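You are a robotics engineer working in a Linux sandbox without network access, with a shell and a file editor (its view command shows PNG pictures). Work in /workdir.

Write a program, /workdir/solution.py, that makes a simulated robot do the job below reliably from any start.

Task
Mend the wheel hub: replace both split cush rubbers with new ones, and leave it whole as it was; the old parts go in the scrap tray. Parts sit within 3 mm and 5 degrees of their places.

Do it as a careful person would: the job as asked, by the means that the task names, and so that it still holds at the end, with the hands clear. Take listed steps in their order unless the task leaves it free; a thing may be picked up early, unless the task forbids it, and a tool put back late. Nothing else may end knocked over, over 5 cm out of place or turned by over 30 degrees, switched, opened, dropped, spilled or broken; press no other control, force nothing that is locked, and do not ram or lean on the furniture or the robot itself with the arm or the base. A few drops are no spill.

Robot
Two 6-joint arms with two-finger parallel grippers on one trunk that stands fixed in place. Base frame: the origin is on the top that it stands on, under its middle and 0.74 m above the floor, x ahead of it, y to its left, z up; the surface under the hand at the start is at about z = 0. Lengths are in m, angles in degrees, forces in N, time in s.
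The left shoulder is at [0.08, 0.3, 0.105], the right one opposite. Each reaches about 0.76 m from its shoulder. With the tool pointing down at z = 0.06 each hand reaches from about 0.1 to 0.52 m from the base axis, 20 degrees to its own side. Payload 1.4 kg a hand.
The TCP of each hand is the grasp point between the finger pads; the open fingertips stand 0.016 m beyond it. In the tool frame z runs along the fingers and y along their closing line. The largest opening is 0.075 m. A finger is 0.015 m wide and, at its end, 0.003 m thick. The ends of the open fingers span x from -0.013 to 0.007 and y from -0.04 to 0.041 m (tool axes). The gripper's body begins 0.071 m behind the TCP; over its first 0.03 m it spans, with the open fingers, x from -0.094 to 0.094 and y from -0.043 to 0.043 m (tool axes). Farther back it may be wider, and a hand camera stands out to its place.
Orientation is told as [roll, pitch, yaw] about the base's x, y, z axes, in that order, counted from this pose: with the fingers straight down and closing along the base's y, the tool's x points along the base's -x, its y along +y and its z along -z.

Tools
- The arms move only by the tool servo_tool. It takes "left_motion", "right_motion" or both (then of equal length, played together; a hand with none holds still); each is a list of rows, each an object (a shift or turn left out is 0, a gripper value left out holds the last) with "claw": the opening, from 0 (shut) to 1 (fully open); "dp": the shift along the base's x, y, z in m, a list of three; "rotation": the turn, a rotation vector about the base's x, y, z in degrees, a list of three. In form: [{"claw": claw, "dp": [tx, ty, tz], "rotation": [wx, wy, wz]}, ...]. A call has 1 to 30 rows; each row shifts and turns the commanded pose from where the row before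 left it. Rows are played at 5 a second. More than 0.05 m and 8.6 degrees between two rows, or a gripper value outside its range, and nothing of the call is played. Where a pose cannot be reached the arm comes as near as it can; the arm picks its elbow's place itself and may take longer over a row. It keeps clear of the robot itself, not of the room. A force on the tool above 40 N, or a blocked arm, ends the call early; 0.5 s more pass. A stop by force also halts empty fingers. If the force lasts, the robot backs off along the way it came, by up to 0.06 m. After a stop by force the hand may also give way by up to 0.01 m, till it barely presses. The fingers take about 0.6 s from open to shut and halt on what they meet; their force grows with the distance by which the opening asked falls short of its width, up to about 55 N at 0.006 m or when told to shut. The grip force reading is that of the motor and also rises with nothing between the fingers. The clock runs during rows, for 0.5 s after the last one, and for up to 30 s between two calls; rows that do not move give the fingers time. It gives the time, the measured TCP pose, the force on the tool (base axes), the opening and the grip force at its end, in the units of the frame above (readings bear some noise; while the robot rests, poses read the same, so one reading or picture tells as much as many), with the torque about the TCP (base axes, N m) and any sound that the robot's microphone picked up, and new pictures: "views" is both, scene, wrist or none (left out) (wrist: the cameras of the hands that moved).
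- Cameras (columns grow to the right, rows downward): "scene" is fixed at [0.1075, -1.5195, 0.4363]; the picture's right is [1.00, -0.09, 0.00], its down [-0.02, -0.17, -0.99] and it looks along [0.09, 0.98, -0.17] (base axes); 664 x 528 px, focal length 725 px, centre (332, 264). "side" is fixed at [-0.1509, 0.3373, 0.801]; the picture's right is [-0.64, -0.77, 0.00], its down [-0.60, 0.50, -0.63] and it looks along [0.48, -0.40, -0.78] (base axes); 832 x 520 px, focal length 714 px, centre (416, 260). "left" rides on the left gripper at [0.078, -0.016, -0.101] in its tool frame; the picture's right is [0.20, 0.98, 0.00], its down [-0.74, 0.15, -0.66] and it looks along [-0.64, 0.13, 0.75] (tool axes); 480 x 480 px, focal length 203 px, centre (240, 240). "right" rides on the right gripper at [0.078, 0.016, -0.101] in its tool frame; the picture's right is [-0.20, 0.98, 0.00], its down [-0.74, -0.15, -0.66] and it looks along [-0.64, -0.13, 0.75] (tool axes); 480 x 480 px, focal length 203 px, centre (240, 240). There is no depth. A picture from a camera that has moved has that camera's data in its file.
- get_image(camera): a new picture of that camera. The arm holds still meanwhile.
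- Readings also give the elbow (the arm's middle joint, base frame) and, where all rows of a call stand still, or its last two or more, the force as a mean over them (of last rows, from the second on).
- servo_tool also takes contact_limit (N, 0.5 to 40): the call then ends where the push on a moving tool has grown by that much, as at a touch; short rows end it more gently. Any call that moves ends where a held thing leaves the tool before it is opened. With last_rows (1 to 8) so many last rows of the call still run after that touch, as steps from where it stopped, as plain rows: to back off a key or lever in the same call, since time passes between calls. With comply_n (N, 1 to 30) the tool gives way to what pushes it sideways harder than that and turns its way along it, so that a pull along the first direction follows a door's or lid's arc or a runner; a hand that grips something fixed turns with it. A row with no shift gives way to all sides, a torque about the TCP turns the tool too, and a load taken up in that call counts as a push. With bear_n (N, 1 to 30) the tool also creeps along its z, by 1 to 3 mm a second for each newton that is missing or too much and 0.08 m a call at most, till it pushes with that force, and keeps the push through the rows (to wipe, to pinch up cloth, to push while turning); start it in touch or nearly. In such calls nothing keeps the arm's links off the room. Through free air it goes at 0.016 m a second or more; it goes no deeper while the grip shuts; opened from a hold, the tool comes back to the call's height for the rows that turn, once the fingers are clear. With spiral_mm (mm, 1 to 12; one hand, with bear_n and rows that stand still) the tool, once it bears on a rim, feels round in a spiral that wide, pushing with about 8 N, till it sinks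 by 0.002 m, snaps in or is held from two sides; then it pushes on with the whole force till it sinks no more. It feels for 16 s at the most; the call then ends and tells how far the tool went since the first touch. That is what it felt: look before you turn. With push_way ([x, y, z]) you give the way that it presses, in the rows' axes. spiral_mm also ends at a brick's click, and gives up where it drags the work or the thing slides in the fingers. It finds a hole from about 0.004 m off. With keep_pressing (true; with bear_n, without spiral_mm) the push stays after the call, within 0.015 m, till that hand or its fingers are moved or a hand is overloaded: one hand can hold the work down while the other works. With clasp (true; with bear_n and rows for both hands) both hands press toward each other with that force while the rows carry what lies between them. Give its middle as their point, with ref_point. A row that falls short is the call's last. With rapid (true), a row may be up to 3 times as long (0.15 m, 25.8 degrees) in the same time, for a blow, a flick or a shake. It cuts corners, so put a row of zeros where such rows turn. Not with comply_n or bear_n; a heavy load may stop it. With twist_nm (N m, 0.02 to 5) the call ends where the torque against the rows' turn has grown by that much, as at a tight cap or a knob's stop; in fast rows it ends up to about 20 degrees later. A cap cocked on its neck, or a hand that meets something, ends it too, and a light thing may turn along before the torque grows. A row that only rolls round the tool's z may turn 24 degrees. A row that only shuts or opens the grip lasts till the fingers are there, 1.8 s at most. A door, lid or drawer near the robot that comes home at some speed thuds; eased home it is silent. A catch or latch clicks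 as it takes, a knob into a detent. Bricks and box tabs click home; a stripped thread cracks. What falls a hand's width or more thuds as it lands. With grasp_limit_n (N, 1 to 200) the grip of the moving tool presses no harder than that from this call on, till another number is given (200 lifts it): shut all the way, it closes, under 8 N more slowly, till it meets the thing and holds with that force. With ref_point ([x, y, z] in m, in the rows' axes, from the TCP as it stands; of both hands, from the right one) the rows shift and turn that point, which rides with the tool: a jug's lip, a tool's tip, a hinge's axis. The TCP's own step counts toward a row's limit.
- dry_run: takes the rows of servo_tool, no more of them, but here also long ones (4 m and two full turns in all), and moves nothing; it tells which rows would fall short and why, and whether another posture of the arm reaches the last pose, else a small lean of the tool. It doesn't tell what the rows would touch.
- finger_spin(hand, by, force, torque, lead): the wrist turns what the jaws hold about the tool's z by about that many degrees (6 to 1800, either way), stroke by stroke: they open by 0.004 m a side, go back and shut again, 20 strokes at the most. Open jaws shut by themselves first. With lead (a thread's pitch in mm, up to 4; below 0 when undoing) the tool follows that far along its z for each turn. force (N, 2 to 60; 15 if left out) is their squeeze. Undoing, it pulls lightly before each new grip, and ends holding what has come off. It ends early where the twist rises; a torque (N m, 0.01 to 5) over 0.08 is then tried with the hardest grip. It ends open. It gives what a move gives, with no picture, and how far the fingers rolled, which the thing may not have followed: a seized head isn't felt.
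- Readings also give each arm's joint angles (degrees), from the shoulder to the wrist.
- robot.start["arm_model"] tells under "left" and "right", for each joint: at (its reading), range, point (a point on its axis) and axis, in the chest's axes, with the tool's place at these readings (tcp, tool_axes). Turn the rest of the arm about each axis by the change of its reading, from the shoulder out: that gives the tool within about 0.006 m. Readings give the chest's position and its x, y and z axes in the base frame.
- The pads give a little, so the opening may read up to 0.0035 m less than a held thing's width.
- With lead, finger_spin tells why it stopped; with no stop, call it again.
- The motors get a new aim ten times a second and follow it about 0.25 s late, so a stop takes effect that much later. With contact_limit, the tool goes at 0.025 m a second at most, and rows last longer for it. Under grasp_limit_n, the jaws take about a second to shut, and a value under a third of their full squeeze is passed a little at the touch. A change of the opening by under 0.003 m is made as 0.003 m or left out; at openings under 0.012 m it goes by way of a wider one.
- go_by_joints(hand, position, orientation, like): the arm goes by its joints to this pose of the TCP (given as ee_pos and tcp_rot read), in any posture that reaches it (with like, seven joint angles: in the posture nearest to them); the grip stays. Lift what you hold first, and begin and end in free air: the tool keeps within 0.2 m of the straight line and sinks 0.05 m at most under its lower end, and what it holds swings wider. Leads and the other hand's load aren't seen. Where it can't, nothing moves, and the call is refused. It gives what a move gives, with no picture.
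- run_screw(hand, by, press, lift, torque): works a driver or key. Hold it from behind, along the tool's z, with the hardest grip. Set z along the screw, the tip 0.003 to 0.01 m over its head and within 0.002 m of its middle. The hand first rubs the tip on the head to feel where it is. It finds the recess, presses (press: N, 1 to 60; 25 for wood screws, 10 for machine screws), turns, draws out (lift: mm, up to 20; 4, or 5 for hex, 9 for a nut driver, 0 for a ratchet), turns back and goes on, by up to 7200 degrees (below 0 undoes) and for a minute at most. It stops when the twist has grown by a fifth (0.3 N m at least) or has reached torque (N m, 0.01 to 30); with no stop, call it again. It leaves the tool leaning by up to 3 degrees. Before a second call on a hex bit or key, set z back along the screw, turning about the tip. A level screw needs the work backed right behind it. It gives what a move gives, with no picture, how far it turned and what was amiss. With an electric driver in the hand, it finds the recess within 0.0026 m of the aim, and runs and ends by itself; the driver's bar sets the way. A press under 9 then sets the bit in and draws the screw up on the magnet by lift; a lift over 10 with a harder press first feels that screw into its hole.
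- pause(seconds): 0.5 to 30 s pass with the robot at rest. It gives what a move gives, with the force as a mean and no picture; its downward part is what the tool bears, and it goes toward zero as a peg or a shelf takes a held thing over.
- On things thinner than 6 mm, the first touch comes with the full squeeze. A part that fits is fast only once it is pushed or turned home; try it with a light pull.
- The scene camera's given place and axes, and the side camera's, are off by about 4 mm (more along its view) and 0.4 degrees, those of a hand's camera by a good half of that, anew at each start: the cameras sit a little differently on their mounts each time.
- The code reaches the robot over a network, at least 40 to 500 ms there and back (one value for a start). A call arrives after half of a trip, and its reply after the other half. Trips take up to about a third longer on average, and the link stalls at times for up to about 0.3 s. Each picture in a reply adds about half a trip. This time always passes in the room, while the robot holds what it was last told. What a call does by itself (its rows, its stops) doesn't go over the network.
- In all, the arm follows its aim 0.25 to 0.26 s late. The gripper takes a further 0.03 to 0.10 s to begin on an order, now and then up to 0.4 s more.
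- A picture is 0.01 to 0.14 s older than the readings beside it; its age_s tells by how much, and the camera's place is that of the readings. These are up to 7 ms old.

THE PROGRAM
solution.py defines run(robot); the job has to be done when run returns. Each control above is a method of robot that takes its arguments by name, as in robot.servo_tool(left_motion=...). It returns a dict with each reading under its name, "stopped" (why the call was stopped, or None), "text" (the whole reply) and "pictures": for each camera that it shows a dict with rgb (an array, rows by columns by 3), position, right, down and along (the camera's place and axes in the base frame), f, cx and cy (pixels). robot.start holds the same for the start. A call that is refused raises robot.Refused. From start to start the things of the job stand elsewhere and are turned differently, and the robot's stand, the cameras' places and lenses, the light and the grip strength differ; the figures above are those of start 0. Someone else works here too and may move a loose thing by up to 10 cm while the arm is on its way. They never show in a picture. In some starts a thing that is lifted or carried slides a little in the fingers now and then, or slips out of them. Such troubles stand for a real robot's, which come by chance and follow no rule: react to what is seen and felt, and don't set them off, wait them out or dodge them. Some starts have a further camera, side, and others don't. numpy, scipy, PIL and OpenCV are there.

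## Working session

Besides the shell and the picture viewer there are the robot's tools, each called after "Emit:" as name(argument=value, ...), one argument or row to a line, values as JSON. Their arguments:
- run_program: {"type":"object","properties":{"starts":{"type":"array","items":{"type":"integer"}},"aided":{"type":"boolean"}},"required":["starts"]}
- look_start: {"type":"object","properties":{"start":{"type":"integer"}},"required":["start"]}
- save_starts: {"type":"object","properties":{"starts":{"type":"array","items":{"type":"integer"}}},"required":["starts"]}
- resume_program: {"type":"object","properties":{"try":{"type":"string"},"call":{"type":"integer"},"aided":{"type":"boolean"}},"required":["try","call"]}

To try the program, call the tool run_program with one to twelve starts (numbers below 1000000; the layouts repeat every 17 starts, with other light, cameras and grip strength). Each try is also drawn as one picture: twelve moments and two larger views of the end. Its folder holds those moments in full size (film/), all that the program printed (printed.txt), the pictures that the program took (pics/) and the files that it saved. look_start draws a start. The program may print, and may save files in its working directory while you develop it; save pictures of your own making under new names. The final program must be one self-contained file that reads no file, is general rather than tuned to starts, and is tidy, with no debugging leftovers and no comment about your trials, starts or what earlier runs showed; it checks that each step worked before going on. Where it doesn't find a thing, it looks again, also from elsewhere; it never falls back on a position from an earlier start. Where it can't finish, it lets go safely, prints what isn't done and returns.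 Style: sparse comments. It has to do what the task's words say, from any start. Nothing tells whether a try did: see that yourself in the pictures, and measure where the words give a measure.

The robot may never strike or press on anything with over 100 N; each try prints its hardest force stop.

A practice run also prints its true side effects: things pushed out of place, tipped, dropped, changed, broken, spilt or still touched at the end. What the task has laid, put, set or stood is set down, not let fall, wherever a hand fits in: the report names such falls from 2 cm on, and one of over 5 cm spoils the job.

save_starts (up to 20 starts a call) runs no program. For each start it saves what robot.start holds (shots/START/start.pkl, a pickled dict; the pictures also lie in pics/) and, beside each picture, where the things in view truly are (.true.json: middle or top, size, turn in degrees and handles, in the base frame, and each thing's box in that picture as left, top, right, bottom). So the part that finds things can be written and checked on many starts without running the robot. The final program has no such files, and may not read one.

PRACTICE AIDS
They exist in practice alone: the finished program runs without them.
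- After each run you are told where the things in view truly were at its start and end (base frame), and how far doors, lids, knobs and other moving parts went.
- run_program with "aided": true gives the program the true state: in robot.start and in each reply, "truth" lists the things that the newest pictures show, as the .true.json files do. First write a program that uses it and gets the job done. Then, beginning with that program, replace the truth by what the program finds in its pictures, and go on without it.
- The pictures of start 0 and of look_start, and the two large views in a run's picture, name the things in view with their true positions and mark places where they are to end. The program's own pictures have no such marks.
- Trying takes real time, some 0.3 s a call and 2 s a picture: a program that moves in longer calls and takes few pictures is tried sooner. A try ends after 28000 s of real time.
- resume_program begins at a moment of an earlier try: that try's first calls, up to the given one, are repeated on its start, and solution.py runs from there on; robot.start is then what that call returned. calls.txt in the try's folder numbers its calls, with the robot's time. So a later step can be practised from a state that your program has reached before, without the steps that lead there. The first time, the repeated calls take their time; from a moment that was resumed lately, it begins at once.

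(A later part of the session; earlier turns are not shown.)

```bash
cd /workdir; cat src/1_geometry.py src/2_vision.py
```

```text
"""Replace the split cush rubbers of a wheel hub, guided by the hand cameras."""
import contextlib
import itertools

import cv2
import numpy as np
from scipy.optimize import least_squares
from scipy.spatial.distance import cdist
from scipy.spatial.transform import Rotation

X, Y, Z = np.eye(3)
DEG = np.pi / 180
inv = np.linalg.inv
norm = np.linalg.norm

# Part sizes. Hub and carrier share one frame when assembled, with its origin on the bench.
FACE_Z, RIM_R, FLANGE_R, FLANGE_Z, FOOT_Z, FLANGE_T = 0.0626, 0.066, 0.076, 0.0446, 0.0084, 0.004
POCKET_R, SEAT_Z, PROUD_Z = 0.0163, 0.048, 0.076
RUBBER_R, RUBBER_H, BEVEL = 0.01475, 0.028, 0.0009
PIN_Z, PLATE_Z, PLATE_T, BOLT_Z, BOSS_Z, SPACER_Z = 0.056, 0.09, 0.0055, 0.0963, 0.108, 0.126
TIP_R, ROOT_R, RECESS_R, BOSS_R, SPACER_R, BORE_R, BOLT_R = 0.0839, 0.0765, 0.036, 0.024, 0.013, 0.0073, 0.0069
TEETH, FIFTH = 40, 72 * DEG
TRAY_HALF, TRAY_FLOOR, TRAY_H = np.array([0.075, 0.055]), 0.004, 0.03
LEAFLET_HALF, LEAFLET_H, LEAFLET_RUN, LEAFLET_DEPTH = 0.21, 0.265, 0.15, 0.193


class Retry(Exception):
    """A step did not work; look again and try anew."""


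class Unseen(Retry):
    """A picture does not show what it should."""


class Empty(Retry):
    """The fingers did not find what they were to take."""


class Dropped(Exception):
    """What an arm held has left its fingers."""


class Stuck(Exception):
    """The job cannot be finished."""


def turn(vector):
    return Rotation.from_rotvec(vector).as_matrix()


def spin(axis, angle):
    return turn(np.multiply.outer(angle, axis).reshape(-1, 3)).reshape(np.shape(angle) + (3, 3))


def rotvec(R):
    return Rotation.from_matrix(R).as_rotvec()


def swing(a, b):
    """The rotation vector that turns the axis a onto the nearer end of the axis b."""
    b = b if a @ b >= 0 else -b
    return unit(np.cross(a, b)) * np.arccos(min(1.0, a @ b))


def pose(p=(0, 0, 0), R=np.eye(3)):
    T = np.zeros(np.broadcast_shapes(np.shape(p)[:-1], np.shape(R)[:-2]) + (4, 4))
    T[..., :3, :3], T[..., :3, 3], T[..., 3, 3] = R, p, 1
    return T


def apply(T, P):
    P = np.asarray(P, float)
    if P.ndim == 1:
        return T[..., :3, :3] @ P + T[..., :3, 3]
    return P @ np.swapaxes(T[..., :3, :3], -1, -2) + T[..., None, :3, 3]


def raised(T, height):
    return pose(Z * height) @ T


def yaw_of(T):
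    return np.arctan2(T[1, 0] - T[0, 1], T[0, 0] + T[1, 1])


def tilt_of(T):
    return np.arccos(np.clip(T[2, 2], -1, 1))


def upright(xy, z=0.0, yaw=0.0):
    return pose((xy[0], xy[1], z), spin(Z, yaw))


def wrap(angle, period=2 * np.pi):
    return (angle + period / 2) % period - period / 2


def unit(v):
    return v / np.maximum(norm(v, axis=-1, keepdims=True), 1e-12)


def polar(r, angle, z):
    return np.stack(np.broadcast_arrays(r * np.cos(angle), r * np.sin(angle), z), -1).astype(float)


def ring(r, z, n, phase=0.0):
    return polar(r, phase + np.arange(n) * 2 * np.pi / n, z)


def lattice(*axes):
    return np.stack(np.meshgrid(*axes, indexing="ij"), -1).reshape(-1, len(axes)).astype(float)


def ramp(value, low, high):
    return np.clip((value - low) / (high - low), 0, 1)


POCKETS, MIDDLE = ring(0.046, 0, 5), Z * RUBBER_H / 2
SEATS, BOSS = np.vstack([POCKETS + Z * SEAT_Z, Z * (SPACER_Z - RUBBER_H)]), 5


BENCH_TINT = -0.35, -0.11  # Log of red and of blue over green; the bench serves as white balance.


def greenness(red, blue):
    return ramp(red, -0.14, -0.26) * ramp(red + blue, -0.13, -0.28) * ramp(blue, 0.2, 0.1)


class View:
    """A picture with its camera pose and maps of colour classes (+1 yes, -1 no, 0 hidden)."""

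    def __init__(self, picture):
        self.picture = picture  # dbg
        self.arm = None
        self.image = cv2.GaussianBlur(np.asarray(picture["rgb"], np.float32), (0, 0), 0.6)
        U, _, V = np.linalg.svd(np.array([picture["right"], picture["down"], picture["along"]]).T)
        self.T = pose(picture["position"], U @ V)
        self.f = float(picture["f"])
        self.centre = np.array([picture["cx"], picture["cy"]]) - 0.5
        self.open = np.ones(self.image.shape[:2], np.float32)
        r, g, b = cv2.split(cv2.GaussianBlur(self.image, (0, 0), 0.8) + 4)
        red, blue, level = np.log(r / g), np.log(b / g), np.median(g)
        bench = greenness(red, blue) > 0.8
        if bench.sum() > 500:
            level = np.median(g[bench])
            red += np.clip(BENCH_TINT[0] - np.median(red[bench]), -0.12, 0.12)
            blue += np.clip(BENCH_TINT[1] - np.median(blue[bench]), -0.08, 0.08)
        dark = ramp(g / level, 0.85, 0.6) * ramp(red - blue, 0.35, 0.2)
        green = greenness(red, blue) * ramp(g / level, 0.3, 0.5)
        scarlet = ramp(red, 0.4, 0.65) * ramp(blue, -0.55, -0.4)
        warm = ramp(red - blue, 0.08, 0.25) * ramp(red, -0.08, 0.02) * (1 - scarlet)
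        black, neutral = dark * (1 - green), (1 - green) * (1 - warm) * (1 - scarlet)
        self.classes = {"bench": green, "red": scarlet, "warm": warm, "tan": warm * ramp(blue, -0.65, -0.45),
                        "black": black, "neutral": neutral, "grey": neutral * (1 - black)}

    @property
    def eye(self):
        return self.T[:3, 3]

    def project(self, P):
        q = (P - self.eye) @ self.T[:3, :3]
        return self.centre + self.f * q[..., :2] / np.maximum(q[..., 2:], 1e-4)

    @staticmethod
    def sample(image, uv):
        grid = np.clip(uv, -1e4, 1e4).astype(np.float32).reshape(-1, uv.shape[-2], 2)
        return cv2.remap(image, grid, None, cv2.INTER_LINEAR).reshape(uv.shape[:-1] + image.shape[2:])

    def shows(self, name, P):
        return self.sample((2 * self.classes[name] - 1) * self.open, self.project(P))

    def colours(self, P):
        uv = self.project(P)
        return self.sample(self.image, uv)[self.sample(self.open, uv) > 0.99] + 4

    def share(self, P):
        """How much of these points is in sight."""
        return (self.sample(self.open, self.project(P)) > 0.99).mean()

    def cover(self, P):
        """Mark the outline round these points as hidden."""
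        outline = cv2.convexHull(np.clip(self.project(P), -5e3, 5e3).round().astype(np.int32))
        cv2.fillConvexPoly(self.open, outline, 0)


def search(views, T, terms, spread, pivot=(0, 0, 0), first=600):
    """Random search round T for the pose at which the marked points show the expected colours."""
    random = np.random.default_rng(0)
    spread = np.array(spread, float)
    for level in range(9):
        step = random.uniform(-1, 1, (300 if level else first, 6)) * spread * 0.55 ** level
        step[0] = 0
        centre = apply(T, pivot)
        poses = pose(centre + step[:, :3], turn(step[:, 3:])) @ pose(-centre) @ T
        score = sum(weight * view.shows(name, apply(poses, P)).mean(1)
                    for name, P, weight in terms for view in views)
        T = poses[score.argmax()]
    return T, score.max() / sum(abs(weight) for _, _, weight in terms)


def best_yaw(view, T, terms):
    poses = T @ pose(R=spin(Z, np.arange(-36, 36) * DEG))
    return poses[sum(weight * view.shows(name, apply(poses, P)).mean(1) for name, P, weight in terms).argmax()]


def on_pockets(r, z, n):
    return (POCKETS[:, None] + ring(r, z, n)).reshape(-1, 3)


def frame_of(half, z, n=6):
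    side = np.linspace(-1, 1, n)
    flat = np.vstack([lattice(side, [-1, 1]), lattice([-1, 1], side)]) * half
    return np.column_stack([flat, np.full(len(flat), z)])


CARRIER_DISC = [("warm", np.vstack([ring(r, PLATE_Z, 24, r * 99) for r in (0.057, 0.066, 0.074)]), 1.0),
                ("warm", np.vstack([ring(r, PLATE_Z - 0.003, 24, r * 99) for r in (0.089, 0.096)]), -0.8),
                ("warm", np.vstack([ring(r, PLATE_Z, 12) for r in (0.015, 0.031)]), -0.6)]
CARRIER_BOLTS = [("warm", on_pockets(0.004, BOLT_Z - 0.002, 5), -0.5),
                 ("warm", np.vstack([ring(0.046, PLATE_Z, 5, a * DEG) for a in (16, 36, 56)]), 0.3)]
HUB_DISC = [("bench", np.vstack([ring(0.062, FACE_Z, 24), ring(0.072, FLANGE_Z, 24), ring(0.072, FOOT_Z, 24)]), -1.0),
            ("bench", np.vstack([ring(0.084, z, 24, z * 99) for z in (FOOT_Z, FLANGE_Z)]), 0.6),
            ("grey", np.vstack([ring(0.02, FACE_Z, 12), ring(0.008, FACE_Z, 6)]), 0.8)]
HUB_RUBBERS = [("grey", on_pockets(0.0105, PROUD_Z - 0.003, 8), -1.0),
               ("grey", np.vstack([ring(r, FACE_Z + 0.003, 5, FIFTH / 2) for r in (0.035, 0.046, 0.057)]), 0.6)]
TRAY_DISC = [("red", np.vstack([ring(0.015, 0.015, 8), ring(0.04, 0.015, 16)]), 1.0), ("red", ring(0.11, 0.015, 24), -0.5)]
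TRAY_SHAPE = [("red", np.vstack([frame_of(TRAY_HALF * 0.5, TRAY_FLOOR), frame_of(TRAY_HALF - 0.007, 0.026)]), 1.0),
              ("red", np.vstack([frame_of(TRAY_HALF + 0.008, z) for z in (0, TRAY_H)]), -1.0)]
SLOPE = np.array([[1, 0, LEAFLET_H / LEAFLET_RUN], Y, Z])
LEAFLET_SHAPE = [("bench", lattice([0.004, 0.012, 0.03, 0.06], np.linspace(-0.2, 0.2, 21), [0]) @ SLOPE, -1.0),
                 ("bench", lattice([-0.006, -0.015], np.linspace(-0.2, 0.2, 21), [0]), 0.8),
                 ("bench", lattice([0.005, 0.02], [-0.24, -0.222, 0.222, 0.24], [0]) @ SLOPE, 0.25)]

# Edge models are rows of point, tangent, colour step from outside to inside (0: any), and visibility.
WARMER, DARKER = np.array([1.0, 0, -1]), np.array([-0.5, -0.5, -0.5])
GREYER, BLACKER, REDDER = np.array([1.0, -1, 1]), np.array([0.5, -1.5, 0.5]), np.array([0.6, -0.4, -0.2])
STEP = {"good": DARKER, "split": WARMER, "empty": np.zeros(3)}
RUBBER_PROFILE = np.array([(RUBBER_R - BEVEL, RUBBER_H), (RUBBER_R, RUBBER_H - BEVEL), (RUBBER_R, BEVEL), (RUBBER_R - BEVEL, 0)])
RUBBER = np.vstack([ring(r, z, 36) for r, z in RUBBER_PROFILE])
SPACER = RUBBER * (SPACER_R / RUBBER_R, SPACER_R / RUBBER_R, 1)
PIECES = {"good": ("black", BLACKER, RUBBER), "split": ("tan", WARMER, RUBBER), "spacer": ("neutral", 0 * Z, SPACER)}
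CARRIER = np.vstack([ring(TIP_R + 0.001, z, 40) for z in (PLATE_Z, PLATE_Z - PLATE_T)] + [ring(0.015, SPACER_Z, 12)])
TRAY = np.vstack([ring(0.008, z, 16) + (*corner * (TRAY_HALF - 0.008), 0)
                  for corner in lattice([-1, 1], [-1, 1]) for z in (0, TRAY_H)])


def edge_rows(P, tangent, colour, visible=True):
    return np.column_stack([P, np.broadcast_to(tangent, P.shape), np.broadcast_to(colour, P.shape),
                            np.broadcast_to(visible, len(P))])


def hidden(P, eye, cylinders):
    ray, out = eye - P, np.zeros(len(P), bool)
    for x, y, r, low, high in cylinders:
        near, far = np.maximum((low - P[:, 2]) / ray[:, 2], 0), np.minimum((high - P[:, 2]) / ray[:, 2], 1)
        offset = P[:, :2] - (x, y)
        t = -(offset * ray[:, :2]).sum(1) / np.maximum((ray[:, :2] ** 2).sum(1), 1e-12)
        t = np.clip(t, near, np.maximum(near, far))
        out |= (far > near + 1e-4) & (norm(offset + t[:, None] * ray[:, :2], axis=1) < r)
    return out


def seen_on(P, eye, z):
    return P + (eye - P) * ((z - P[:, 2]) / (eye[2] - P[:, 2]))[:, None]


def outline(eye, centre, profile, colour, n, cylinders=(), wanted=None):
    """The silhouette of a round thing with this (radius, height) profile, listed from the top down."""
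    out, profile = ring(1, 0, n), np.array(profile)
    reach, steps = ((eye - centre) * out).sum(1)[:, None], np.diff(profile, axis=0)
    facing = (eye[2] - profile[:-1, 1]) * steps[:, 0] > (reach - profile[:-1, 0]) * steps[:, 1]
    corner = np.cumprod(facing, 1).sum(1)
    P = centre + out * profile[corner, :1] + profile[corner, 1:] * Z
    return edge_rows(P, np.cross(Z, out), colour, (corner < (wanted or len(profile))) & ~hidden(P, eye, cylinders))


def carrier_edges(eye):
    angles = ((np.arange(TEETH)[:, None] + [-0.3, -0.1, 0.1, 0.3]) * 2 * np.pi / TEETH).ravel()
    corners = polar(np.tile([ROOT_R, TIP_R, TIP_R, ROOT_R], TEETH), angles, PLATE_Z)
    sides = np.roll(corners, -1, 0) - corners
    flank = np.arange(4 * TEETH) % 4 != 1
    P, tangent = (corners + sides / 2)[flank], unit(sides)[flank]
    out = np.cross(tangent, Z)
    P[:, 2] -= PLATE_T * (((eye - P) * out).sum(1) > 0)
    tower = [(0, 0, BOSS_R + 0.002, 0.08, BOSS_Z + 0.001), (0, 0, SPACER_R + 0.002, 0.1, SPACER_Z + 0.001)]
    visible = ~hidden(P, eye, tower)
    for z in PLATE_Z - PLATE_T * np.array([0, 0.5, 1]):
        q = seen_on(P + 0.0012 * out, eye, z)
        phase = np.abs(wrap(np.arctan2(q[:, 1], q[:, 0]) * TEETH / (2 * np.pi), 1))
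        visible &= norm(q[:, :2], axis=1) > np.interp(phase, [0.1, 0.3], [TIP_R, ROOT_R])
    bolts = [(x, y, BOLT_R + 0.0015, 0.08, BOLT_Z) for x, y, _ in POCKETS]
    recess = outline(eye, 0 * Z, [(RECESS_R, PLATE_Z)], -WARMER, 40, tower + bolts)
    recess[:, 2] -= PLATE_T * (((eye - recess[:, :3]) * recess[:, :3])[:, :2].sum(1) < 0)
    heads = [outline(eye, c, [(BOLT_R, BOLT_Z), (BOLT_R, PLATE_Z)], -WARMER, 12, tower) for c in POCKETS]
    return np.vstack([edge_rows(P, tangent, WARMER, visible), recess] + heads)


def hub_edges(eye, kinds):
    """kinds tells for each pocket what it holds: good, split, empty, or None where that is not known."""
    rubbers = [(x, y, RUBBER_R + 0.0015, 0.06, PROUD_Z + 0.001)
               for (x, y, _), kind in zip(POCKETS, kinds) if kind != "empty"]
    drum = [(0, 0, RIM_R + 0.001, 0.04, FACE_Z)]
    rows = []
    for centre, kind in zip(POCKETS, kinds):
        others = [c for c in rubbers if norm(centre[:2] - c[:2]) > 0.01]
        if kind is not None:
            mouth = outline(eye, centre, [(POCKET_R, FACE_Z)], STEP[kind], 28, others)
            mouth[:, 9] *= ring(1, 0, 28) @ (eye - centre) > 0.03
            rows.append(mouth)
        if kind in ("good", "split"):
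            rows.append(outline(eye, centre, RUBBER_PROFILE + (0, SEAT_Z), STEP[kind], 28, others, 2))
    rim = outline(eye, 0 * Z, [(RIM_R, FACE_Z), (RIM_R, FLANGE_Z)], GREYER, 72, rubbers, 1)
    flange = outline(eye, 0 * Z, [(FLANGE_R, FLANGE_Z), (FLANGE_R, FLANGE_Z - FLANGE_T)], GREYER, 72, rubbers + drum)
    for edges, z in ((rim, FLANGE_Z), (flange, FOOT_Z)):
        edges[:, 9] *= norm(seen_on(edges[:, :3], eye, z)[:, :2], axis=1) > FLANGE_R + 0.002
    foot = outline(eye, 0 * Z, [(FLANGE_R, FOOT_Z), (FLANGE_R, FOOT_Z - FLANGE_T)], GREYER, 72,
                   drum + [(0, 0, FLANGE_R + 0.001, FLANGE_Z - FLANGE_T - 0.001, FLANGE_Z + 0.001)])
    return np.vstack(rows + [rim, flange, foot])


def silhouette(eye, P, colour, n=56):
    """The outline of the convex body round these points."""
    ray = unit(P.mean(0) - eye)
    across = unit(np.cross(ray, (0.3, 0.5, 0.1)))
    flat = (P - eye) @ np.array([across, np.cross(ray, across)]).T / ((P - eye) @ ray)[:, None]
    hull = cv2.convexHull(flat.astype(np.float32), clockwise=True, returnPoints=False)[:, 0]
    hull = np.r_[hull, hull[0]]
    way = np.r_[0, np.cumsum(norm(np.diff(flat[hull], axis=0), axis=1))]
    side, share = np.divmod(np.interp((np.arange(n) + 0.5) / n * way[-1], way, np.arange(len(way))), 1)
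    start, step = P[hull[side.astype(int)]], np.diff(P[hull], axis=0)[side.astype(int)]
    return edge_rows(start + share[:, None] * step, unit(step), colour)


def finger_lines(side, opening):
    """The outer and the inner outline of a finger in the tool frame."""
    outer = np.array([(0.008, 0.0016, 0.013), (0.0079, 0.004, 0), (0.0078, 0.007, -0.015),
                      (0.0077, 0.0135, -0.03), (0.0076, 0.0198, -0.045)])
    inner = np.array([(-0.0068, 0, 0.012), (-0.0174, 0, 0), (-0.0277, 0, -0.015), (-0.038, 0, -0.03)])
    return [(line + Y * opening / 2) * (1, side, 1) for line in (outer, inner)]


def finger_edges(opening):
    along = np.linspace(0.1, 0.9, 5)
    return np.vstack([edge_rows(a + np.outer(along, b - a), unit(b - a), 0 * Z)
                      for side in (1, -1) for line in finger_lines(side, opening) for a, b in zip(line, line[1:])])


def match_edges(view, T, edges, reach):
    """For each model edge, the nearest fitting edge in the picture across it."""
    uv = view.project(apply(T, edges[:, :3]))
    tangent = unit(view.project(apply(T, edges[:, :3] + 1e-4 * edges[:, 3:6])) - uv)
    normal = np.column_stack([-tangent[:, 1], tangent[:, 0]])
    offsets = np.arange(-reach - 1, reach + 1.01, 0.5)
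    grid = uv[:, None] + offsets[:, None] * normal[:, None]
    profile, clear = view.sample(view.image, grid), view.sample(view.open, grid) > 0.99
    step, colour = profile[:, :-2] - profile[:, 2:], edges[:, None, 6:9]
    strength = np.where(colour.any(2), (step * colour).sum(2), norm(step, axis=2))
    before, here, after = strength[:, :-2], strength[:, 1:-1], strength[:, 2:]
    peak = (here >= before) & (here >= after) & clear[:, :-4] & clear[:, 4:]
    score = np.where(peak, here * np.exp(-0.5 * (offsets[2:-2] / reach) ** 2), 0)
    best = np.arange(len(score)), score.argmax(1)
    bend = np.minimum(before[best] - 2 * here[best] + after[best], -1e-6)
    offset = offsets[2:-2][best[1]] + 0.25 * np.clip((before[best] - after[best]) / bend, -1, 1)
    seen = (edges[:, 9] > 0) & clear[:, len(offsets) // 2]
    return uv + offset[:, None] * normal, normal, ramp(score[best], 3, 12) * seen, seen


def track(view, T, model, pivot, reaches=(5, 4, 3, 2, 2), doubt=(0.03, 0.1)):
    """Fit the pose of an edge model. Gives the pose and the share of its edges in view that fit."""
    start = T
    prior = 0.3 / np.repeat(doubt, 6 // len(doubt)) ** 2
    for reach in reaches:
        edges = model(apply(inv(T), view.eye))
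        goal, normal, weight, seen = match_edges(view, T, edges, reach)
        for _ in range(5):
            P, centre = apply(T, edges[:, :3]), apply(T, pivot)
            q = apply(inv(view.T), P)
            depth = np.maximum(q[:, 2:], 0.01)
            error = ((goal - view.project(P)) * normal).sum(1)
            slope = np.hstack([normal, -(normal * q[:, :2]).sum(1, keepdims=True) / depth]) * view.f / depth
            slope = slope @ view.T[:3, :3].T
            J = np.hstack([slope, np.cross(P - centre, slope)])
            trust = weight / (1 + (error / (0.35 * reach)) ** 2) ** 2
            back = np.r_[apply(start, pivot) - centre, rotvec(start[:3, :3] @ T[:3, :3].T)]
            step = np.linalg.solve(J.T @ (J * trust[:, None]) + np.diag(prior), J.T @ (trust * error) + prior * back)
            T = pose(centre + step[:3], turn(step[3:])) @ pose(-centre) @ T
    fitting = (weight > 0.2) & (np.abs(error) < 1)
    view.drawn = getattr(view, "drawn", []) + [(view.project(apply(T, edges[seen, :3])), fitting[seen])]  # dbg
    return T, fitting.sum() / max(seen.sum(), 0.15 * len(seen))
```

```bash
cd /workdir; cat src/3_find.py
```

```text
def find_carrier(view, guess, spans=(0.015, 0.05, 0.14)):
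    pivot = Z * PLATE_Z
    for span in spans:
        doubt = min(span, 0.05)
        T, _ = search([view], guess, CARRIER_DISC, (span, span, doubt / 2, 3 * doubt, 3 * doubt, 0), pivot, first=2500)
        T = best_yaw(view, T, CARRIER_BOLTS)
        T, _ = search([view], T, CARRIER_DISC + CARRIER_BOLTS, (0.003, 0.003, 0.008, 0.06, 0.06, 0.05), pivot)
        starts = [guess] + [T @ pose(R=spin(Z, twist * DEG)) for twist in (0, -3, 3)]
        fits = [track(view, start, carrier_edges, pivot) for start in starts]
        T, quality = max(fits, key=lambda fit: fit[1])
        say("      carrier", brief(T, PLATE_Z), round(quality, 2))  # dbg
        if quality > 0.65:
            track(view, T, carrier_edges, pivot, (2,))  # dbg
            view.drawn = view.drawn[-1:]  # dbg
            return nearest_turn(T, guess)
    return None


def nearest_turn(T, guess):
    """Of the five like poses of hub or carrier, the one nearest to the guess."""
    twist = yaw_of(inv(guess) @ T)
    return T @ pose(R=spin(Z, wrap(twist, FIFTH) - twist))


def pocket_kinds(view, T):
    """What each pocket holds: split rubbers are tan, good ones black with a blacker bore."""
    face = view.colours(apply(T, np.vstack([ring(r, FACE_Z, 5, FIFTH / 2) for r in (0.02, 0.03, 0.04, 0.05, 0.058)])))
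    kinds = [None] * 5
    for pocket, centre in enumerate(POCKETS):
        top = view.colours(apply(T, centre + np.vstack([ring(r, PROUD_Z, 24) for r in (0.009, 0.012)])))
        bore = view.colours(apply(T, centre + np.vstack([ring(r, PROUD_Z, 12) for r in (0.0015, 0.0035)])))
        if len(top) < 20 or len(bore) < 12 or len(face) < 8:
            continue
        grey = np.percentile(face, 65, axis=0)
        red, green, blue = np.median(top, 0) / grey
        shade = np.sqrt(green * np.percentile(bore[:, 1], 30) / grey[1])
        if red < 1.2 * blue:
            kinds[pocket] = "good" if shade < 0.32 else "empty" if shade > 0.39 else None
        elif red < 1.8 * blue:
            kinds[pocket] = "split"
    return kinds


def track_hub(view, guess, kinds):
    T, quality = track(view, guess, lambda eye: hub_edges(eye, kinds), Z * FACE_Z, (7, 5, 4, 3, 2, 2), (0.01, 0.03))
    say("      hub", brief(T, FACE_Z), round(quality, 2))  # dbg
    return T if quality > 0.75 else None


def find_hub(view, guess, spans=(0.012, 0.05, 0.14)):
    pivot = Z * FACE_Z
    for span in spans:
        T = guess
        if span > 0.02:
            T, _ = search([view], T, HUB_DISC, (span, span, 0, 0, 0, 0), pivot, first=1500)
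            T = best_yaw(view, T, HUB_RUBBERS)
        T, _ = search([view], T, HUB_DISC + HUB_RUBBERS, (0.012, 0.012, 0.006, 0.03, 0.03, 0.1), pivot)
        T, _ = track(view, T, lambda eye: hub_edges(eye, pocket_kinds(view, T)), pivot, (6, 5, 4))
        kinds = pocket_kinds(view, T)
        T = track_hub(view, T, kinds)
        if T is not None and sum(kind in ("good", "split") for kind in kinds) >= 2:
            return nearest_turn(T, guess)
    return None


BENCH_X, BENCH_Y, CELL = np.arange(-0.15, 0.62, 0.004), np.arange(-0.5, 0.75, 0.004), 0.004
BENCH = lattice(BENCH_X, BENCH_Y, [0]).reshape(len(BENCH_X), len(BENCH_Y), 3)


def bare_bench(views):
    """The cells of the bench that some picture shows bare."""
    return np.any([cv2.blur(view.shows("bench", BENCH), (3, 3)) > 0.6 for view in views], 0)


def bench_end(views):
    """How far to the left the bench goes, by the three views that show the most of it."""
    ends = [BENCH_Y[bare_bench([view]).sum(0) > 8].max(initial=0) for view in views]
    return np.median(sorted(ends)[-3:])


def spot_pieces(views, kind, ground, sure=()):
    """Places where something of this kind's size and colour is on this ground, with scores, the best first.

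    A place is ruled out where one of the sure views shows it bare.
    """
    colour, _, shape = PIECES[kind]
    middle = BENCH + MIDDLE + Z * TRAY_FLOOR * (ground == "red")
    score = np.zeros(BENCH.shape[:2])
    for view in views:
        cells = np.nonzero(cv2.blur(view.shows(colour, middle), (5, 5)) > 0.05)
        if not 0 < len(cells[0]) < 30000:
            continue
        ray = unit(middle[cells] - view.eye)
        across = unit(np.cross(ray, Z + 1e-3 * X))
        axes = np.stack([across, np.cross(ray, across), ray], 1)
        inside, around = (ring(r, 0, 16) @ axes + middle[cells][:, None] for r in (0.81 * shape[:, 0].max(), 0.025))
        score[cells] += (ramp(-view.shows(ground, inside).mean(1), 0.3, 1)
                         * ramp(view.shows(colour, inside).mean(1), -0.6, 0)
                         * ramp(view.shows(ground, around).mean(1), -0.2, 1))
    for view in sure:
        score *= cv2.blur(view.shows(ground, middle), (9, 9)) < 0.9
    score = cv2.GaussianBlur(score, (3, 3), 0)
    places = []
    while score.max() > 0.2 and len(places) < 8:
        place = BENCH[np.unravel_index(score.argmax(), score.shape)]
        places.append((place[:2], score.max()))
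        score[norm(BENCH - place, axis=2) < 0.033] = 0
    return places


def find_piece(view, guess, kind, ground, span):
    """A rubber or the spacer, standing or lying on this ground within span of the guess."""
    _, step, shape = PIECES[kind]

    def model(eye):
        edges = silhouette(eye, shape, -REDDER if ground == "red" else step)
        if kind != "spacer":
            return edges
        bore = ring(BORE_R, RUBBER_H * (eye[2] > 0), 24)
        return np.vstack([edges, edge_rows(bore, unit(np.cross(Z, bore)), 0 * Z, abs(unit(eye - bore[0])[2]) > 0.3)])

    def fit(place, lean=0.0, yaw=0.0):
        height = floor + (shape[:, 0].max() if lean else RUBBER_H / 2)
        T = upright(place, height, yaw) @ pose(R=spin(Y, lean)) @ pose(-MIDDLE)
        return track(view, T, model, MIDDLE, (6, 4, 3, 2, 2), (0.01, 0.01, 0.003, 0.005, 0.005, 0.3 if lean else 0.005))

    floor = TRAY_FLOOR * (ground == "red")
    places = [place for place, _ in spot_pieces([view], kind, ground) if norm(place - guess[:2]) < span]
    for place in sorted(places, key=lambda place: norm(place - guess[:2]))[:3]:
        fits = [fit(place)]
        for start in [place, *(place + ring(0.008, 0, 6)[:, :2])]:
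            if max(quality for _, quality in fits) < 0.88:
                fits += [fit(start)] + [fit(start, np.pi / 2, yaw) for yaw in np.arange(0, 180, 20) * DEG]
        T, quality = max(fits, key=lambda fit: fit[1])
        say("      rubber", brief(T, 0.014), len(fits), [round(float(quality), 2)])  # dbg
        track(view, T, model, MIDDLE, (2,), (1e-5, 1e-5))  # dbg
        view.drawn = view.drawn[-1:]  # dbg
        if quality > 0.65 and abs(apply(T, MIDDLE)[2] - floor - RUBBER_H / 2) < 0.012:
            return T
    return None


def spacer_seated(view, carrier):
    """Whether the spacer's bore shows where it belongs."""
    _, quality = track(view, carrier, lambda eye: outline(eye, 0 * Z, [(BORE_R, SPACER_Z)], DARKER, 24),
                       Z * SPACER_Z, (4, 3, 2, 2), (0.002, 0.002, 1e-4, 1e-4, 1e-4, 1e-4))
    say("  spacer", round(quality, 2))  # dbg
    return quality > 0.55


def track_held(view, guess, shape, kind, fresh):
    """A piece in the fingers. A fresh grip may be off to the side; later the piece can only slide down."""
    def model(eye):
        return silhouette(eye, shape, DARKER * (kind == "good"))

    slides, doubt = ((0,), (0.002, 0.002, 0.0008)) if fresh else ((0, 0.004, 0.008), (1e-4, 1e-4, 0.004))
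    fits = [track(view, raised(guess, -slide), model, MIDDLE, (6, 4, 3, 2, 2), doubt + (0.002,) * 3) for slide in slides]
    T, quality = max(fits, key=lambda fit: fit[1])
    say("      held", round(quality, 2), ((apply(T, MIDDLE) - apply(guess, MIDDLE)) * 1000).round(1))  # dbg
    if not fresh and quality > 0.6 and abs((T - guess)[2, 3]) > 0.002:  # dbg
        say("  slid", round(quality, 2), ((apply(T, MIDDLE) - apply(guess, MIDDLE)) * 1000).round(1))  # dbg
    return T if quality > 0.6 and (fresh or (T - guess)[2, 3] < -0.0015) else guess


def seat_height(view, seat, shape=RUBBER):
    """How far a good rubber stands out of this seat."""
    def model(eye):
        edges = silhouette(eye, shape, 0 * Z, 80)
        return edges[edges[:, 2] > FACE_Z - SEAT_Z + 0.004]

    fits = [track(view, raised(seat, height), model, 0 * Z, (4, 3, 2, 2), (1e-5, 1e-5, 0.005, 1e-4, 1e-4, 1e-4))
            for height in (0, 0.005, 0.011)]
    T, quality = max(fits, key=lambda fit: fit[1])
    track(view, T, model, 0 * Z, (2,), (1e-5, 1e-5))  # dbg
    view.drawn = view.drawn[:-4] + view.drawn[-1:]  # dbg
    say("      seat", [(round(1000 * float((fit[0] - seat)[2, 3]), 1), round(float(fit[1]), 2)) for fit in fits])  # dbg
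    return (T - seat)[2, 3] if quality > 0.5 else np.inf


def spot(views, terms, height=0.0):
    """The three likeliest places over the bench for a round pattern."""
    grid = BENCH[::2, ::2].reshape(-1, 3) + Z * height
    score = sum(weight * view.shows(name, grid[:, None] + P[::2]).mean(1) for name, P, weight in terms for view in views)
    places = []
    for _ in range(3):
        places.append(pose(grid[score.argmax()]))
        score[norm(grid - places[-1][:3, 3], axis=1) < 0.08] = -np.inf
    return places


def amid_bench(view, T, height):
    return (view.shows("bench", apply(T, ring(0.097, height, 36))) > 0).mean() > 0.1


def find_tray(views, guess=None):
    def fit(view, T):
        T, quality = track(view, T, lambda eye: silhouette(eye, TRAY, REDDER, 120), 0 * Z, (16, 12, 9, 6, 4, 3, 2, 2),
                           (0.03, 0.03, 0.002, 0.005, 0.005, 0.3))
        return upright(T[:2, 3], 0, yaw_of(T)), quality * min(1, view.share(apply(T, TRAY)) / 0.5)

    fits = [] if guess is None else [fit(view, guess) for view in views if view.arm]
    for place in spot(views, TRAY_DISC):
        if not any(quality > 0.75 for _, quality in fits):
            T, _ = search(views, place, TRAY_SHAPE, (0.05, 0.05, 0, 0, 0, np.pi / 2), first=3000)
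            fits += [fit(view, start @ pose(R=spin(Z, yaw))) for view in views if view.arm
                     for start in (T, place) for yaw in np.arange(4) * np.pi / 4]
    T, quality = max(fits, key=lambda fit: fit[1], default=(None, 0))
    say("      tray", T is None or brief(T), round(quality, 2))  # dbg
    return T if quality > 0.55 else None


def find_leaflet(views, hub):
    """The leaflet that stands behind the hub."""
    fits = [search(views, upright(hub[:2, 3] + (0.17, y)), LEAFLET_SHAPE, (0.05, 0.08, 0, 0, 0, 0.2), first=1500)
            for y in (-0.12, 0, 0.12)]
    T, score = max(fits, key=lambda fit: fit[1])
    say("      leaflet", brief(T), [round(float(f[1]), 2) for f in fits])  # dbg
    return T if score > 0.4 else None
```

```bash
cd /workdir; cat src/4_kinematics.py src/5_arm.py src/6_scene.py
```

```text
JOINT_RANGE = np.array([(-148, 173), (-88, 118), (25, 175), (-88, 88), (2, 178), (-118, 118)]) * DEG
SHOULDER, UPPER_ARM, FOREARM = np.array([0.02, 0, 0.105]), 0.264, np.array([-0.06, 0, 0.245])
WRIST_LINK, TCP_OFFSET, DOWN = 0.074, np.array([0.044, 0, 0.1663]), np.diag([-1.0, 1, -1])
OPEN, TIP = 0.075, np.array([0, 0, 0.016])

# Balls (x, y, z, radius) that fill the links.
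UPPER_BALLS = np.array([(0, 0, z, 0.042) for z in np.linspace(0.06, UPPER_ARM, 5)])
FORE_BALLS = np.array([(-0.06, 0, z, 0.042) for z in np.linspace(0.04, 0.245, 5)])
WRIST_BALLS = np.array([(0, 0, 0.035, 0.04), (-0.051, 0, 0.07, 0.04)])


def hand_balls(side, opening):
    w = opening / 2
    half = np.array([(-0.002, w + 0.003, 0.009, 0.008), (-0.005, w + 0.006, -0.01, 0.012),
                     (-0.012, w + 0.01, -0.033, 0.018), (-0.02, w + 0.012, -0.058, 0.02),
                     (-0.062, w + 0.012, -0.06, 0.022), (-0.025, 0.03, -0.085, 0.023), (-0.066, 0.03, -0.085, 0.025)])
    middle = [(-0.044, 0, -0.12, 0.034), (-0.044, 0, -0.165, 0.036), (0.01, 0, -0.128, 0.014),
              (0.045, -0.01 * side, -0.118, 0.014), (0.08, -0.016 * side, -0.105, 0.02)]
    return np.vstack([half, half * (1, -1, 1, 1), middle])


class Chain:
    """The geometry of an arm whose joints lie at their readings plus offsets."""

    def __init__(self, side, offsets=np.zeros(6), shift=np.zeros(3), tilt=(0, 0)):
        self.side, self.offsets, self.base = side, offsets, np.array([0.06, 0.3 * side, 0]) + shift
        self.stand = pose(self.base, turn([*tilt, 0]))

    def frames(self, q):
        q, side = np.moveaxis(q + self.offsets, -1, 0), self.side
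        upper = self.stand @ pose(R=spin(Z, -side * q[0])) @ pose(SHOULDER, spin(Y, q[1]))
        fore = upper @ pose(Z * UPPER_ARM, spin(Y, q[2]))
        wrist = fore @ pose(FOREARM, spin(Y, q[3]))
        hand = wrist @ pose(Z * WRIST_LINK, spin(X, side * (np.pi / 2 - q[4])) @ spin(Z, -side * q[5]))
        return upper, fore, wrist, hand @ pose(TCP_OFFSET)

    def tool(self, q):
        return self.frames(q)[3]

    def joints(self, T):
        """Joint readings for a tool pose. Out of reach, the elbow's is out of its range."""
        T = inv(self.stand) @ T
        x, y, z = np.moveaxis(apply(T, -TCP_OFFSET), -1, 0)
        azimuth = np.arctan2(y, x)
        R = spin(Z, -azimuth) @ T[..., :3, :3]
        pitch = np.arctan2(R[..., 0, 2], R[..., 2, 2]) % (2 * np.pi)
        out = np.hypot(x, y) - SHOULDER[0] - WRIST_LINK * np.sin(pitch)
        up = z - SHOULDER[2] - WRIST_LINK * np.cos(pitch)
        fore = norm(FOREARM)
        bend = np.arccos(np.clip((out ** 2 + up ** 2 - UPPER_ARM ** 2 - fore ** 2) / (2 * UPPER_ARM * fore), -1, 1))
        shoulder = np.arctan2(out, up) - np.arctan2(fore * np.sin(bend), UPPER_ARM + fore * np.cos(bend))
        elbow = bend - np.arctan2(FOREARM[0], FOREARM[2])
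        return np.stack([-self.side * azimuth, shoulder, elbow, pitch - shoulder - elbow,
                         np.pi / 2 + self.side * np.arcsin(np.clip(R[..., 1, 2], -1, 1)),
                         -self.side * np.arctan2(R[..., 1, 0], R[..., 1, 1])], -1) - self.offsets

    def balls(self, q, hand):
        """Centres and radii of the balls that fill the arm, from the upper arm to the hand."""
        parts = UPPER_BALLS, FORE_BALLS, WRIST_BALLS, hand
        centres = [apply(frame, balls[:, :3]) for frame, balls in zip(self.frames(q), parts)]
        return np.concatenate(centres, -2), np.concatenate([balls[:, 3] for balls in parts])

    def own_gap(self, q, hand):
        """How far the hand stays from the arm's own foot and upper arm."""
        upper, fore, _, tool = self.frames(q)
        balls = np.vstack([hand, (-0.076, 0, -0.049, 0.053)])
        P = apply(tool, balls[:, :3])
        gaps = to_post(P - self.base, 0.08, 0.1), to_rod(P, upper[..., None, :3, 3], fore[..., None, :3, 3], 0.04)
        return (np.minimum(*gaps) - balls[:, 3]).min(-1)

    def perch(self, azimuth, reach, height, lean):
        """A posture in free air; the azimuth counts toward the robot's middle."""
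        yaw = -self.side * azimuth * DEG
        return within_range(self.joints(stance(self.base + polar(reach, yaw, height), yaw, lean * DEG)))


def joint_margin(q):
    return np.minimum(q - JOINT_RANGE[:, 0], JOINT_RANGE[:, 1] - q).min(-1)


def within_range(q):
    return np.clip(q, JOINT_RANGE[:, 0] + 1.5 * DEG, JOINT_RANGE[:, 1] - 1.5 * DEG)


def stance(point, yaw, lean, tool_point=(0, 0, 0)):
    """The tool pose with tool_point at point, the pads upright and the fingers leaning toward yaw."""
    return pose(point, spin(Z, yaw) @ spin(Y, -np.asarray(lean)) @ DOWN) @ pose(-np.asarray(tool_point))


def outside(*excess):
    """Signed distance from a convex body, given how far a point exceeds its bounds."""
    excess = np.array(np.broadcast_arrays(*excess))
    return norm(np.maximum(excess, 0), axis=0) + np.minimum(excess.max(0), 0)


def to_post(P, radius, top):
    return outside(norm(P[..., :2], axis=-1) - radius, P[..., 2] - top)


def to_rod(P, a, b, radius):
    share = np.clip(((P - a) * (b - a)).sum(-1, keepdims=True) / ((b - a) ** 2).sum(-1, keepdims=True), 0, 1)
    return norm(P - a - share * (b - a), axis=-1) - radius


def to_tray(P):
    x, y, z = np.moveaxis(np.abs(P), -1, 0)
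    return outside(np.abs(outside(x - TRAY_HALF[0] + 0.002, y - TRAY_HALF[1] + 0.002)) - 0.003, z - TRAY_H)


def to_leaflet(P):
    x, y, z = np.moveaxis(P, -1, 0)
    front = (z * LEAFLET_RUN - x * LEAFLET_H) / np.hypot(LEAFLET_RUN, LEAFLET_H)
    return outside(np.max([front, z - LEAFLET_H - 0.01, x - LEAFLET_DEPTH], 0), np.abs(y) - LEAFLET_HALF - 0.01)


def to_mast(P):
    return np.minimum(to_post(P, 0.055, 0.1), to_rod(P, 0.08 * Z, np.array([-0.18, 0, 0.56]), 0.025))


def gripper_outlines(opening):
    """Point sets in the tool frame whose outlines hide the gripper in its camera's picture."""
    outlines = [lattice([-0.1, -0.002], [-0.052, 0.052], [-0.11, -0.06]),
                lattice([-0.1, -0.005], [-0.045, 0.045], [-0.2, -0.1])]
    for side in (1, -1):
        root = (lattice([-0.085, 0.008], [0, 0.028], [-0.06]) + Y * opening / 2) * (1, side, 1)
        tip = (lattice([-0.004, 0.008], [0, 0.002], [0.016]) + Y * opening / 2) * (1, side, 1)
        outlines.append(np.vstack(finger_lines(side, opening) + [root, tip]))
    return outlines


class Arm:
    """One arm with its camera. read is the tool pose as the motors tell it, T the corrected one."""

    def __init__(self, robot, name):
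        self.robot, self.name, self.side = robot, name, 1 if name == "left" else -1
        self.chain = self.nominal = Chain(self.side)
        self.load = self.hold = None
        self.grasped = None  # dbg
        self.mount_errors, self.pushes = [], 0
        self.note(robot.start)
        self.aim = self.home = self.first_q = self.q
        self.first_place = self.read[:3, 3]

    def note(self, reply):
        R = Rotation.from_euler("xyz", reply[f"{self.name}_tcp_rot"], degrees=True).as_matrix()
        self.read = pose(reply[f"{self.name}_ee_pos"], R @ DOWN)
        self.q = self.nominal.joints(self.read)
        self.width = float(reply[f"{self.name}_gripper_width"])
        self.force = np.array(reply[f"{self.name}_force"], float)
        self.picture = (reply.get("pictures") or {}).get(self.name)
        self.stopped = reply.get("stopped")
        record(self, reply)  # dbg

    @property
    def T(self):
        return self.chain.tool(self.q)

    def corrected(self, errors):
        """The chain with these joint offsets, this position error in the first posture and this tilt of its base."""
        drift = Chain(self.side, errors[:6], tilt=errors[9:]).tool(self.first_q)[:3, 3] - self.first_place
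        return Chain(self.side, errors[:6], errors[6:9] - drift, errors[9:])

    def look(self):
        if self.picture is None:
            self.send([{"dp": [0, 0, 0]}], views="wrist")
        view, self.picture = View(self.picture), None
        view.T = inv(self.read) @ view.T
        if self.load is None and self.width > OPEN - 0.001:
            self.find_fingers(view)
        view.T = view.mount = pose(np.median(self.mount_errors or [0 * Z], 0)) @ view.T
        for points in gripper_outlines(self.width):
            view.cover(points)
        view.open = cv2.erode(view.open, np.ones((3, 3)))
        view.arm, view.q, view.T = self, self.q, self.T @ view.mount
        keep(self, view)  # dbg
        return view

    def find_fingers(self, view):
        T, quality = track(view, np.eye(4), lambda eye: finger_edges(self.width), 0 * Z,
                           (9, 7, 5, 4, 3, 2, 2), doubt=(0.005, 1e-4))
        view.drawn = []  # dbg
        if quality > 0.6:
            self.mount_errors.append(-T[:3, 3])

    def send(self, rows, **options):
        rows = inject(self, rows, options)  # dbg
        self.note(self.robot.servo_tool(**{f"{self.name}_motion": rows}, **options))
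        if self.load is None:
            return
        if "left the tool" in (self.stopped or ""):
            self.note({**self.robot.pause(seconds=1.0), "stopped": self.stopped})
        if self.width < (0.043 if self.load.kind == "carrier" else 0.016):
            raise Dropped(f"the fingers do not hold the {self.load}")

    def play(self, start, postures, opening=None, look=False, **options):
        """Go on from the start posture through these postures, one a row."""
        poses = self.nominal.tool(np.vstack([start, postures, postures[-1]]))
        rows = [{"dp": (b - a)[:3, 3].tolist(), "rotation": (rotvec(b[:3, :3] @ a[:3, :3].T) / DEG).tolist()}
                for a, b in zip(poses, poses[1:])]
        if opening is not None:
            rows[0]["claw"] = min(1.0, opening / OPEN)
        for first in range(0, len(rows), 30):
            views = "wrist" if look and first + 30 >= len(rows) else "none"
            self.send(rows[first:first + 30], views=views, **options)
            if self.stopped:
                break
        self.aim = self.q if self.stopped else postures[-1]

    def follow(self, waypoints, **options):
        """Go by the joints from posture to posture. Gives the postures on the way."""
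        pace, postures = 0.035 if self.load is None else 0.025, []
        for a, b in zip([self.q] + waypoints, waypoints):
            fine = self.nominal.tool(np.linspace(a, b, 9))
            shift = norm(np.diff(fine[:, :3, 3], axis=0), axis=1).max()
            angle = norm(rotvec(fine[1:, :3, :3] @ np.swapaxes(fine[:-1, :3, :3], 1, 2)), axis=1).max()
            postures.extend(np.linspace(a, b, int(8 * max(shift / pace, angle / (6 * DEG))) + 2)[1:])
        self.play(self.q, postures, **options)
        return postures

    def glide(self, *goals, pace=0.012, touching=False, **options):
        """Go straight to each tool pose. In touch, the way starts at the last aim, which the soft arm trails."""
        start, poses = self.aim if touching else self.q, []
        for a, b in zip((self.chain.tool(start),) + goals, goals):
            shift, angle = (b - a)[:3, 3], rotvec(b[:3, :3] @ a[:3, :3].T)
            rows = int(max(norm(shift) / pace, norm(angle) / (3 * DEG))) + 1
            share = np.minimum(np.arange(1, rows + (1 if b is goals[-1] else 4))[:, None] / rows, 1)
            poses.extend(pose(a[:3, 3] + share * shift, turn(share * angle) @ a[:3, :3]))
        self.play(start, within_range(self.chain.joints(np.array(poses))), **options)
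        say("      glide off", ((self.T - b)[:3, 3] * 1000).round(1), (rotvec(self.T[:3, :3] @ b[:3, :3].T) / DEG).round(1))  # dbg

    def settle(self, goal, within=0.0008, **options):
        """Go to a tool pose in free air and correct what is left over."""
        for _ in range(3):
            self.glide(goal, **options)
            if norm((self.T - goal)[:3, 3]) < within or "force" in (self.stopped or ""):
                break

    def shift(self, step, look=True):
        self.glide(pose(step) @ self.chain.tool(self.aim), pace=0.004, touching=True, look=look)

    def wriggle(self, rise, twist, rows, radius=0.0):
        """Shift the aim upright while the load twists to and fro and circles, so that it does not jam."""
        count = np.arange(1, rows + 1)
        swell = np.minimum(1, np.minimum(count, rows - count) / 2)
        here = self.chain.tool(self.aim)
        axis = (here @ self.hold)[:3, 3]
        moves = pose(axis + polar(radius * swell, count * 60 * DEG, rise * count / rows), spin(Z, twist * np.sin(count * 45 * DEG)))
        self.play(self.aim, within_range(self.chain.joints(moves @ pose(-axis) @ here)), look=True)

    def ease(self):
        """Take the push or pull off the load, so that the hand stays put when it opens."""
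        self.shift(Z * (self.T - self.chain.tool(self.aim))[2, 3], look=False)
        for _ in range(4):
            if self.force[2] > 9:
                self.shift(0.002 * Z, look=False)

    def grip(self, opening):
        self.send([{"claw": min(1.0, opening / OPEN)}, {"dp": [0, 0, 0]}], grasp_limit_n=200)


class Calibration:
    """Learns the errors of both arms' readings from sights of parts that stand upright on the bench."""

    DOUBT = np.r_[np.array([0.8, 0.4, 0.4, 4, 3, 3]) * DEG, 0.002, 0.002, 0.003, 0.6 * DEG, 0.6 * DEG]

    def __init__(self, arms):
        self.arms, self.errors, self.sights = arms, np.zeros((2, len(self.DOUBT))), []

    def count(self, arm):
        return sum(sight[0] is arm for sight in self.sights)

    def learn(self, view, T, pivot, height, unmoved=False):
        """T has its pivot at this height; all unmoved sights show one and the same pose. Gives T corrected."""
        seen = inv(view.arm.chain.tool(view.q)) @ T
        known = self.count(view.arm) > 1
        if tilt_of(T) > (4 if known else 14) * DEG or abs(apply(T, pivot)[2] - height) > (0.012 if known else 0.04):
            return T
        weight = min(1.0, 0.2 / norm(apply(T, pivot) - view.eye)) ** 1.5
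        self.sights.append((view.arm, view.q, seen @ pose(pivot), height, weight, unmoved))
        self.sights = [sight for age, sight in enumerate(self.sights[::-1]) if sight[5] or age < 16][::-1]
        arms, q, things, heights, weights, shared = (np.array(column) for column in zip(*self.sights))

        def misfit(errors):
            P = things.copy()
            for arm, own in zip(self.arms, errors.reshape(2, -1)):
                if (arms == arm).any():
                    P[arms == arm] = arm.corrected(own).tool(q[arms == arm]) @ things[arms == arm]
            level = np.column_stack([P[:, :2, 2] / (0.3 * DEG), (P[:, 2, 3] - heights) / 0.001]) * weights[:, None]
            flat = np.column_stack([P[:, :2, 3] / 0.0015, wrap(np.arctan2(P[:, 1, 0], P[:, 0, 0]) - yaw_of(T)) / (0.4 * DEG)])[shared]
            if shared.any():
                flat = (flat - np.average(flat, 0, weights[shared] ** 2)) * weights[shared, None]
            return np.r_[level.ravel(), flat.ravel(), (errors.reshape(2, -1) / self.DOUBT).ravel()]

        fit = least_squares(misfit, self.errors.ravel(), x_scale=np.tile(self.DOUBT, 2), loss="soft_l1", f_scale=2, max_nfev=12)
        self.errors = fit.x.reshape(2, -1)
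        for arm, own in zip(self.arms, self.errors):
            arm.chain = arm.corrected(own)
        view.T = view.arm.chain.tool(view.q) @ view.mount
        own = self.errors[self.arms.index(view.arm)]  # dbg
        say("      offsets", view.arm.name, (own[:6] / DEG).round(1), (own[6:9] * 1000).round(1), (own[9:] / DEG).round(1), "was", brief(T, pivot[2]), "now", brief(view.arm.chain.tool(view.q) @ seen, pivot[2]))  # dbg
        return view.arm.chain.tool(view.q) @ seen


class Thing:
    def __init__(self, kind, T):
        self.kind, self.T, self.missing = kind, T, False

    def __str__(self):
        return self.kind + " rubber" * (self.kind in ("good", "split"))

    @property
    def middle(self):
        return apply(self.T, Z * (PLATE_Z if self.kind == "carrier" else RUBBER_H / 2))

    @property
    def balls(self):
        if self.kind == "carrier":
            return np.vstack([np.column_stack([P, np.full(len(P), radius)]) for P, radius in
                              ((ring(0.076, PLATE_Z - 0.003, 14), 0.01), (POCKETS + Z * (PIN_Z + 0.007), 0.007))])
        return np.array([(0, 0, RUBBER_H / 2, 0.019)])

    def distance(self, P):
        local = apply(inv(self.T), P)
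        if self.kind == "carrier":
            return np.minimum(to_post(local, TIP_R, BOLT_Z), to_post(local, BOSS_R, SPACER_Z))
        if self.kind == "hub":
            return np.minimum(to_post(local, FLANGE_R, FLANGE_Z), to_post(local, RIM_R, PROUD_Z))
        if self.kind == "tray":
            return to_tray(local)
        if self.kind == "wall":
            return -local[..., 1]
        if self.kind == "leaflet":
            return to_leaflet(local)
        return outside(norm(local[..., :2], axis=-1) - RUBBER_R, np.abs(local[..., 2] - RUBBER_H / 2) - RUBBER_H / 2)


class Planner:
    """Finds stances and routes that keep an arm clear of the things and of the robot."""

    def __init__(self, arms):
        self.arms, self.things = arms, []
        self.setbacks, self.random = 0, np.random.default_rng(0)

    def gaps(self, arm, q, opening, skip=(), alone=False):
        """For each obstacle, how far the arm and its load stay from it in these postures."""
        hand = hand_balls(arm.side, opening)
        if arm.load is not None and arm.load not in skip:
            balls = arm.load.balls
            hand = np.vstack([hand, np.column_stack([apply(arm.hold, balls[:, :3]), balls[:, 3]])])
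        P, radii = arm.chain.balls(q, hand)
        gaps = [P[..., 2], to_mast(P)]
        gaps += [thing.distance(P) for thing in self.things if thing not in skip and thing is not arm.load]
        other = self.arms[arm is self.arms[0]]
        centres, sizes = other.chain.balls(other.home if alone else other.q, hand_balls(other.side, OPEN))
        gaps.append((cdist(P.reshape(-1, 3), centres) - sizes).min(1).reshape(P.shape[:-1]) - 0.015)
        return np.array([(gap - radii).min(-1) for gap in gaps] + [arm.nominal.own_gap(q, hand)])

    def rate(self, arm, poses, heights, opening, skip=()):
        """The cost of working at each tool pose, coming straight down through these heights."""
        q = arm.chain.joints(pose(np.outer(heights, Z))[:, None] @ poses)
        margin = joint_margin(q).min(0)
        cost = ramp(margin, 10 * DEG, 0) + 0.3 * (q[0, :, 5] / 1.5) ** 2 + 0.4 * (q[0, :, 4] - np.pi / 2) ** 2
        cost += ramp(q[0, :, 2], 60 * DEG, 25 * DEG)
        cost[margin < 1.5 * DEG] = np.inf
        able = np.isfinite(cost)
        if able.any():
            gaps = self.gaps(arm, q[:, able], opening, skip, alone=True).min(1)
            cost[able] += np.where(gaps.min(0) > 0.001, 3 * (ramp(gaps[1:], 0.04, 0) ** 2).sum(0), np.inf)
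        return cost

    def best(self, arm, poses, hover, opening, skip, extra=0.0):
        """The cheapest of these tool poses and its cost. After repeated setbacks, others get their chance."""
        cost = self.rate(arm, poses, (0, hover), opening, skip) + extra
        choice = (cost + self.random.uniform(0, np.clip(0.6 * (self.setbacks - 1), 0, 2), len(cost))).argmin()
        return cost[choice], poses[choice]

    def route(self, arm, goal, opening):
        """Postures that lead to the goal posture."""
        ends = np.array([arm.q, goal])
        T = arm.chain.tool(ends)
        inward = unit((arm.chain.base - T[:, :3, 3]) * (1, 1, 0))
        shifts = lattice([0, 0.015, 0.04, 0.08, 0.14], [0, 0.06, 0.14])
        comfort, climb = (0.025, 5 * shifts[:, 0]) if arm.load else (0.045, 0)
        vias = arm.chain.joints(pose(shifts[:, :1, None] * Z + shifts[:, 1:, None] * inward) @ T)
        vias = within_range(vias)
        vias[0] = ends
        least = np.minimum(self.gaps(arm, ends, opening).min(1) - 0.003, 0.008)

        def cost(a, b, n):
            q = np.linspace(a, b, n)
            gaps = self.gaps(arm, q, opening)
            length = norm(np.diff(arm.chain.tool(q)[..., :3, 3], axis=0), axis=-1).sum(0) + 0.1 * norm(b - a, axis=-1)
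            near = (ramp(gaps, comfort, 0) ** 2).sum(0).mean(0)
            return np.where((gaps.min(1).T > least).all(-1).T, length * (1 + 25 * near), np.inf)

        first, last = (cost(np.broadcast_to(ends[i], vias[:, i].shape), vias[:, i], 9) + climb for i in (0, 1))
        total = first[:, None] + cost(*np.broadcast_arrays(vias[:, None, 0], vias[None, :, 1]), 25) + last
        if not np.isfinite(total.min()):
            return None
        i, j = np.unravel_index(total.argmin(), total.shape)
        say("      route", shifts[i], shifts[j], round(total.min(), 2))  # dbg
        return [vias[i, 0]] * bool(i) + [vias[j, 1]] * bool(j) + [goal]
```

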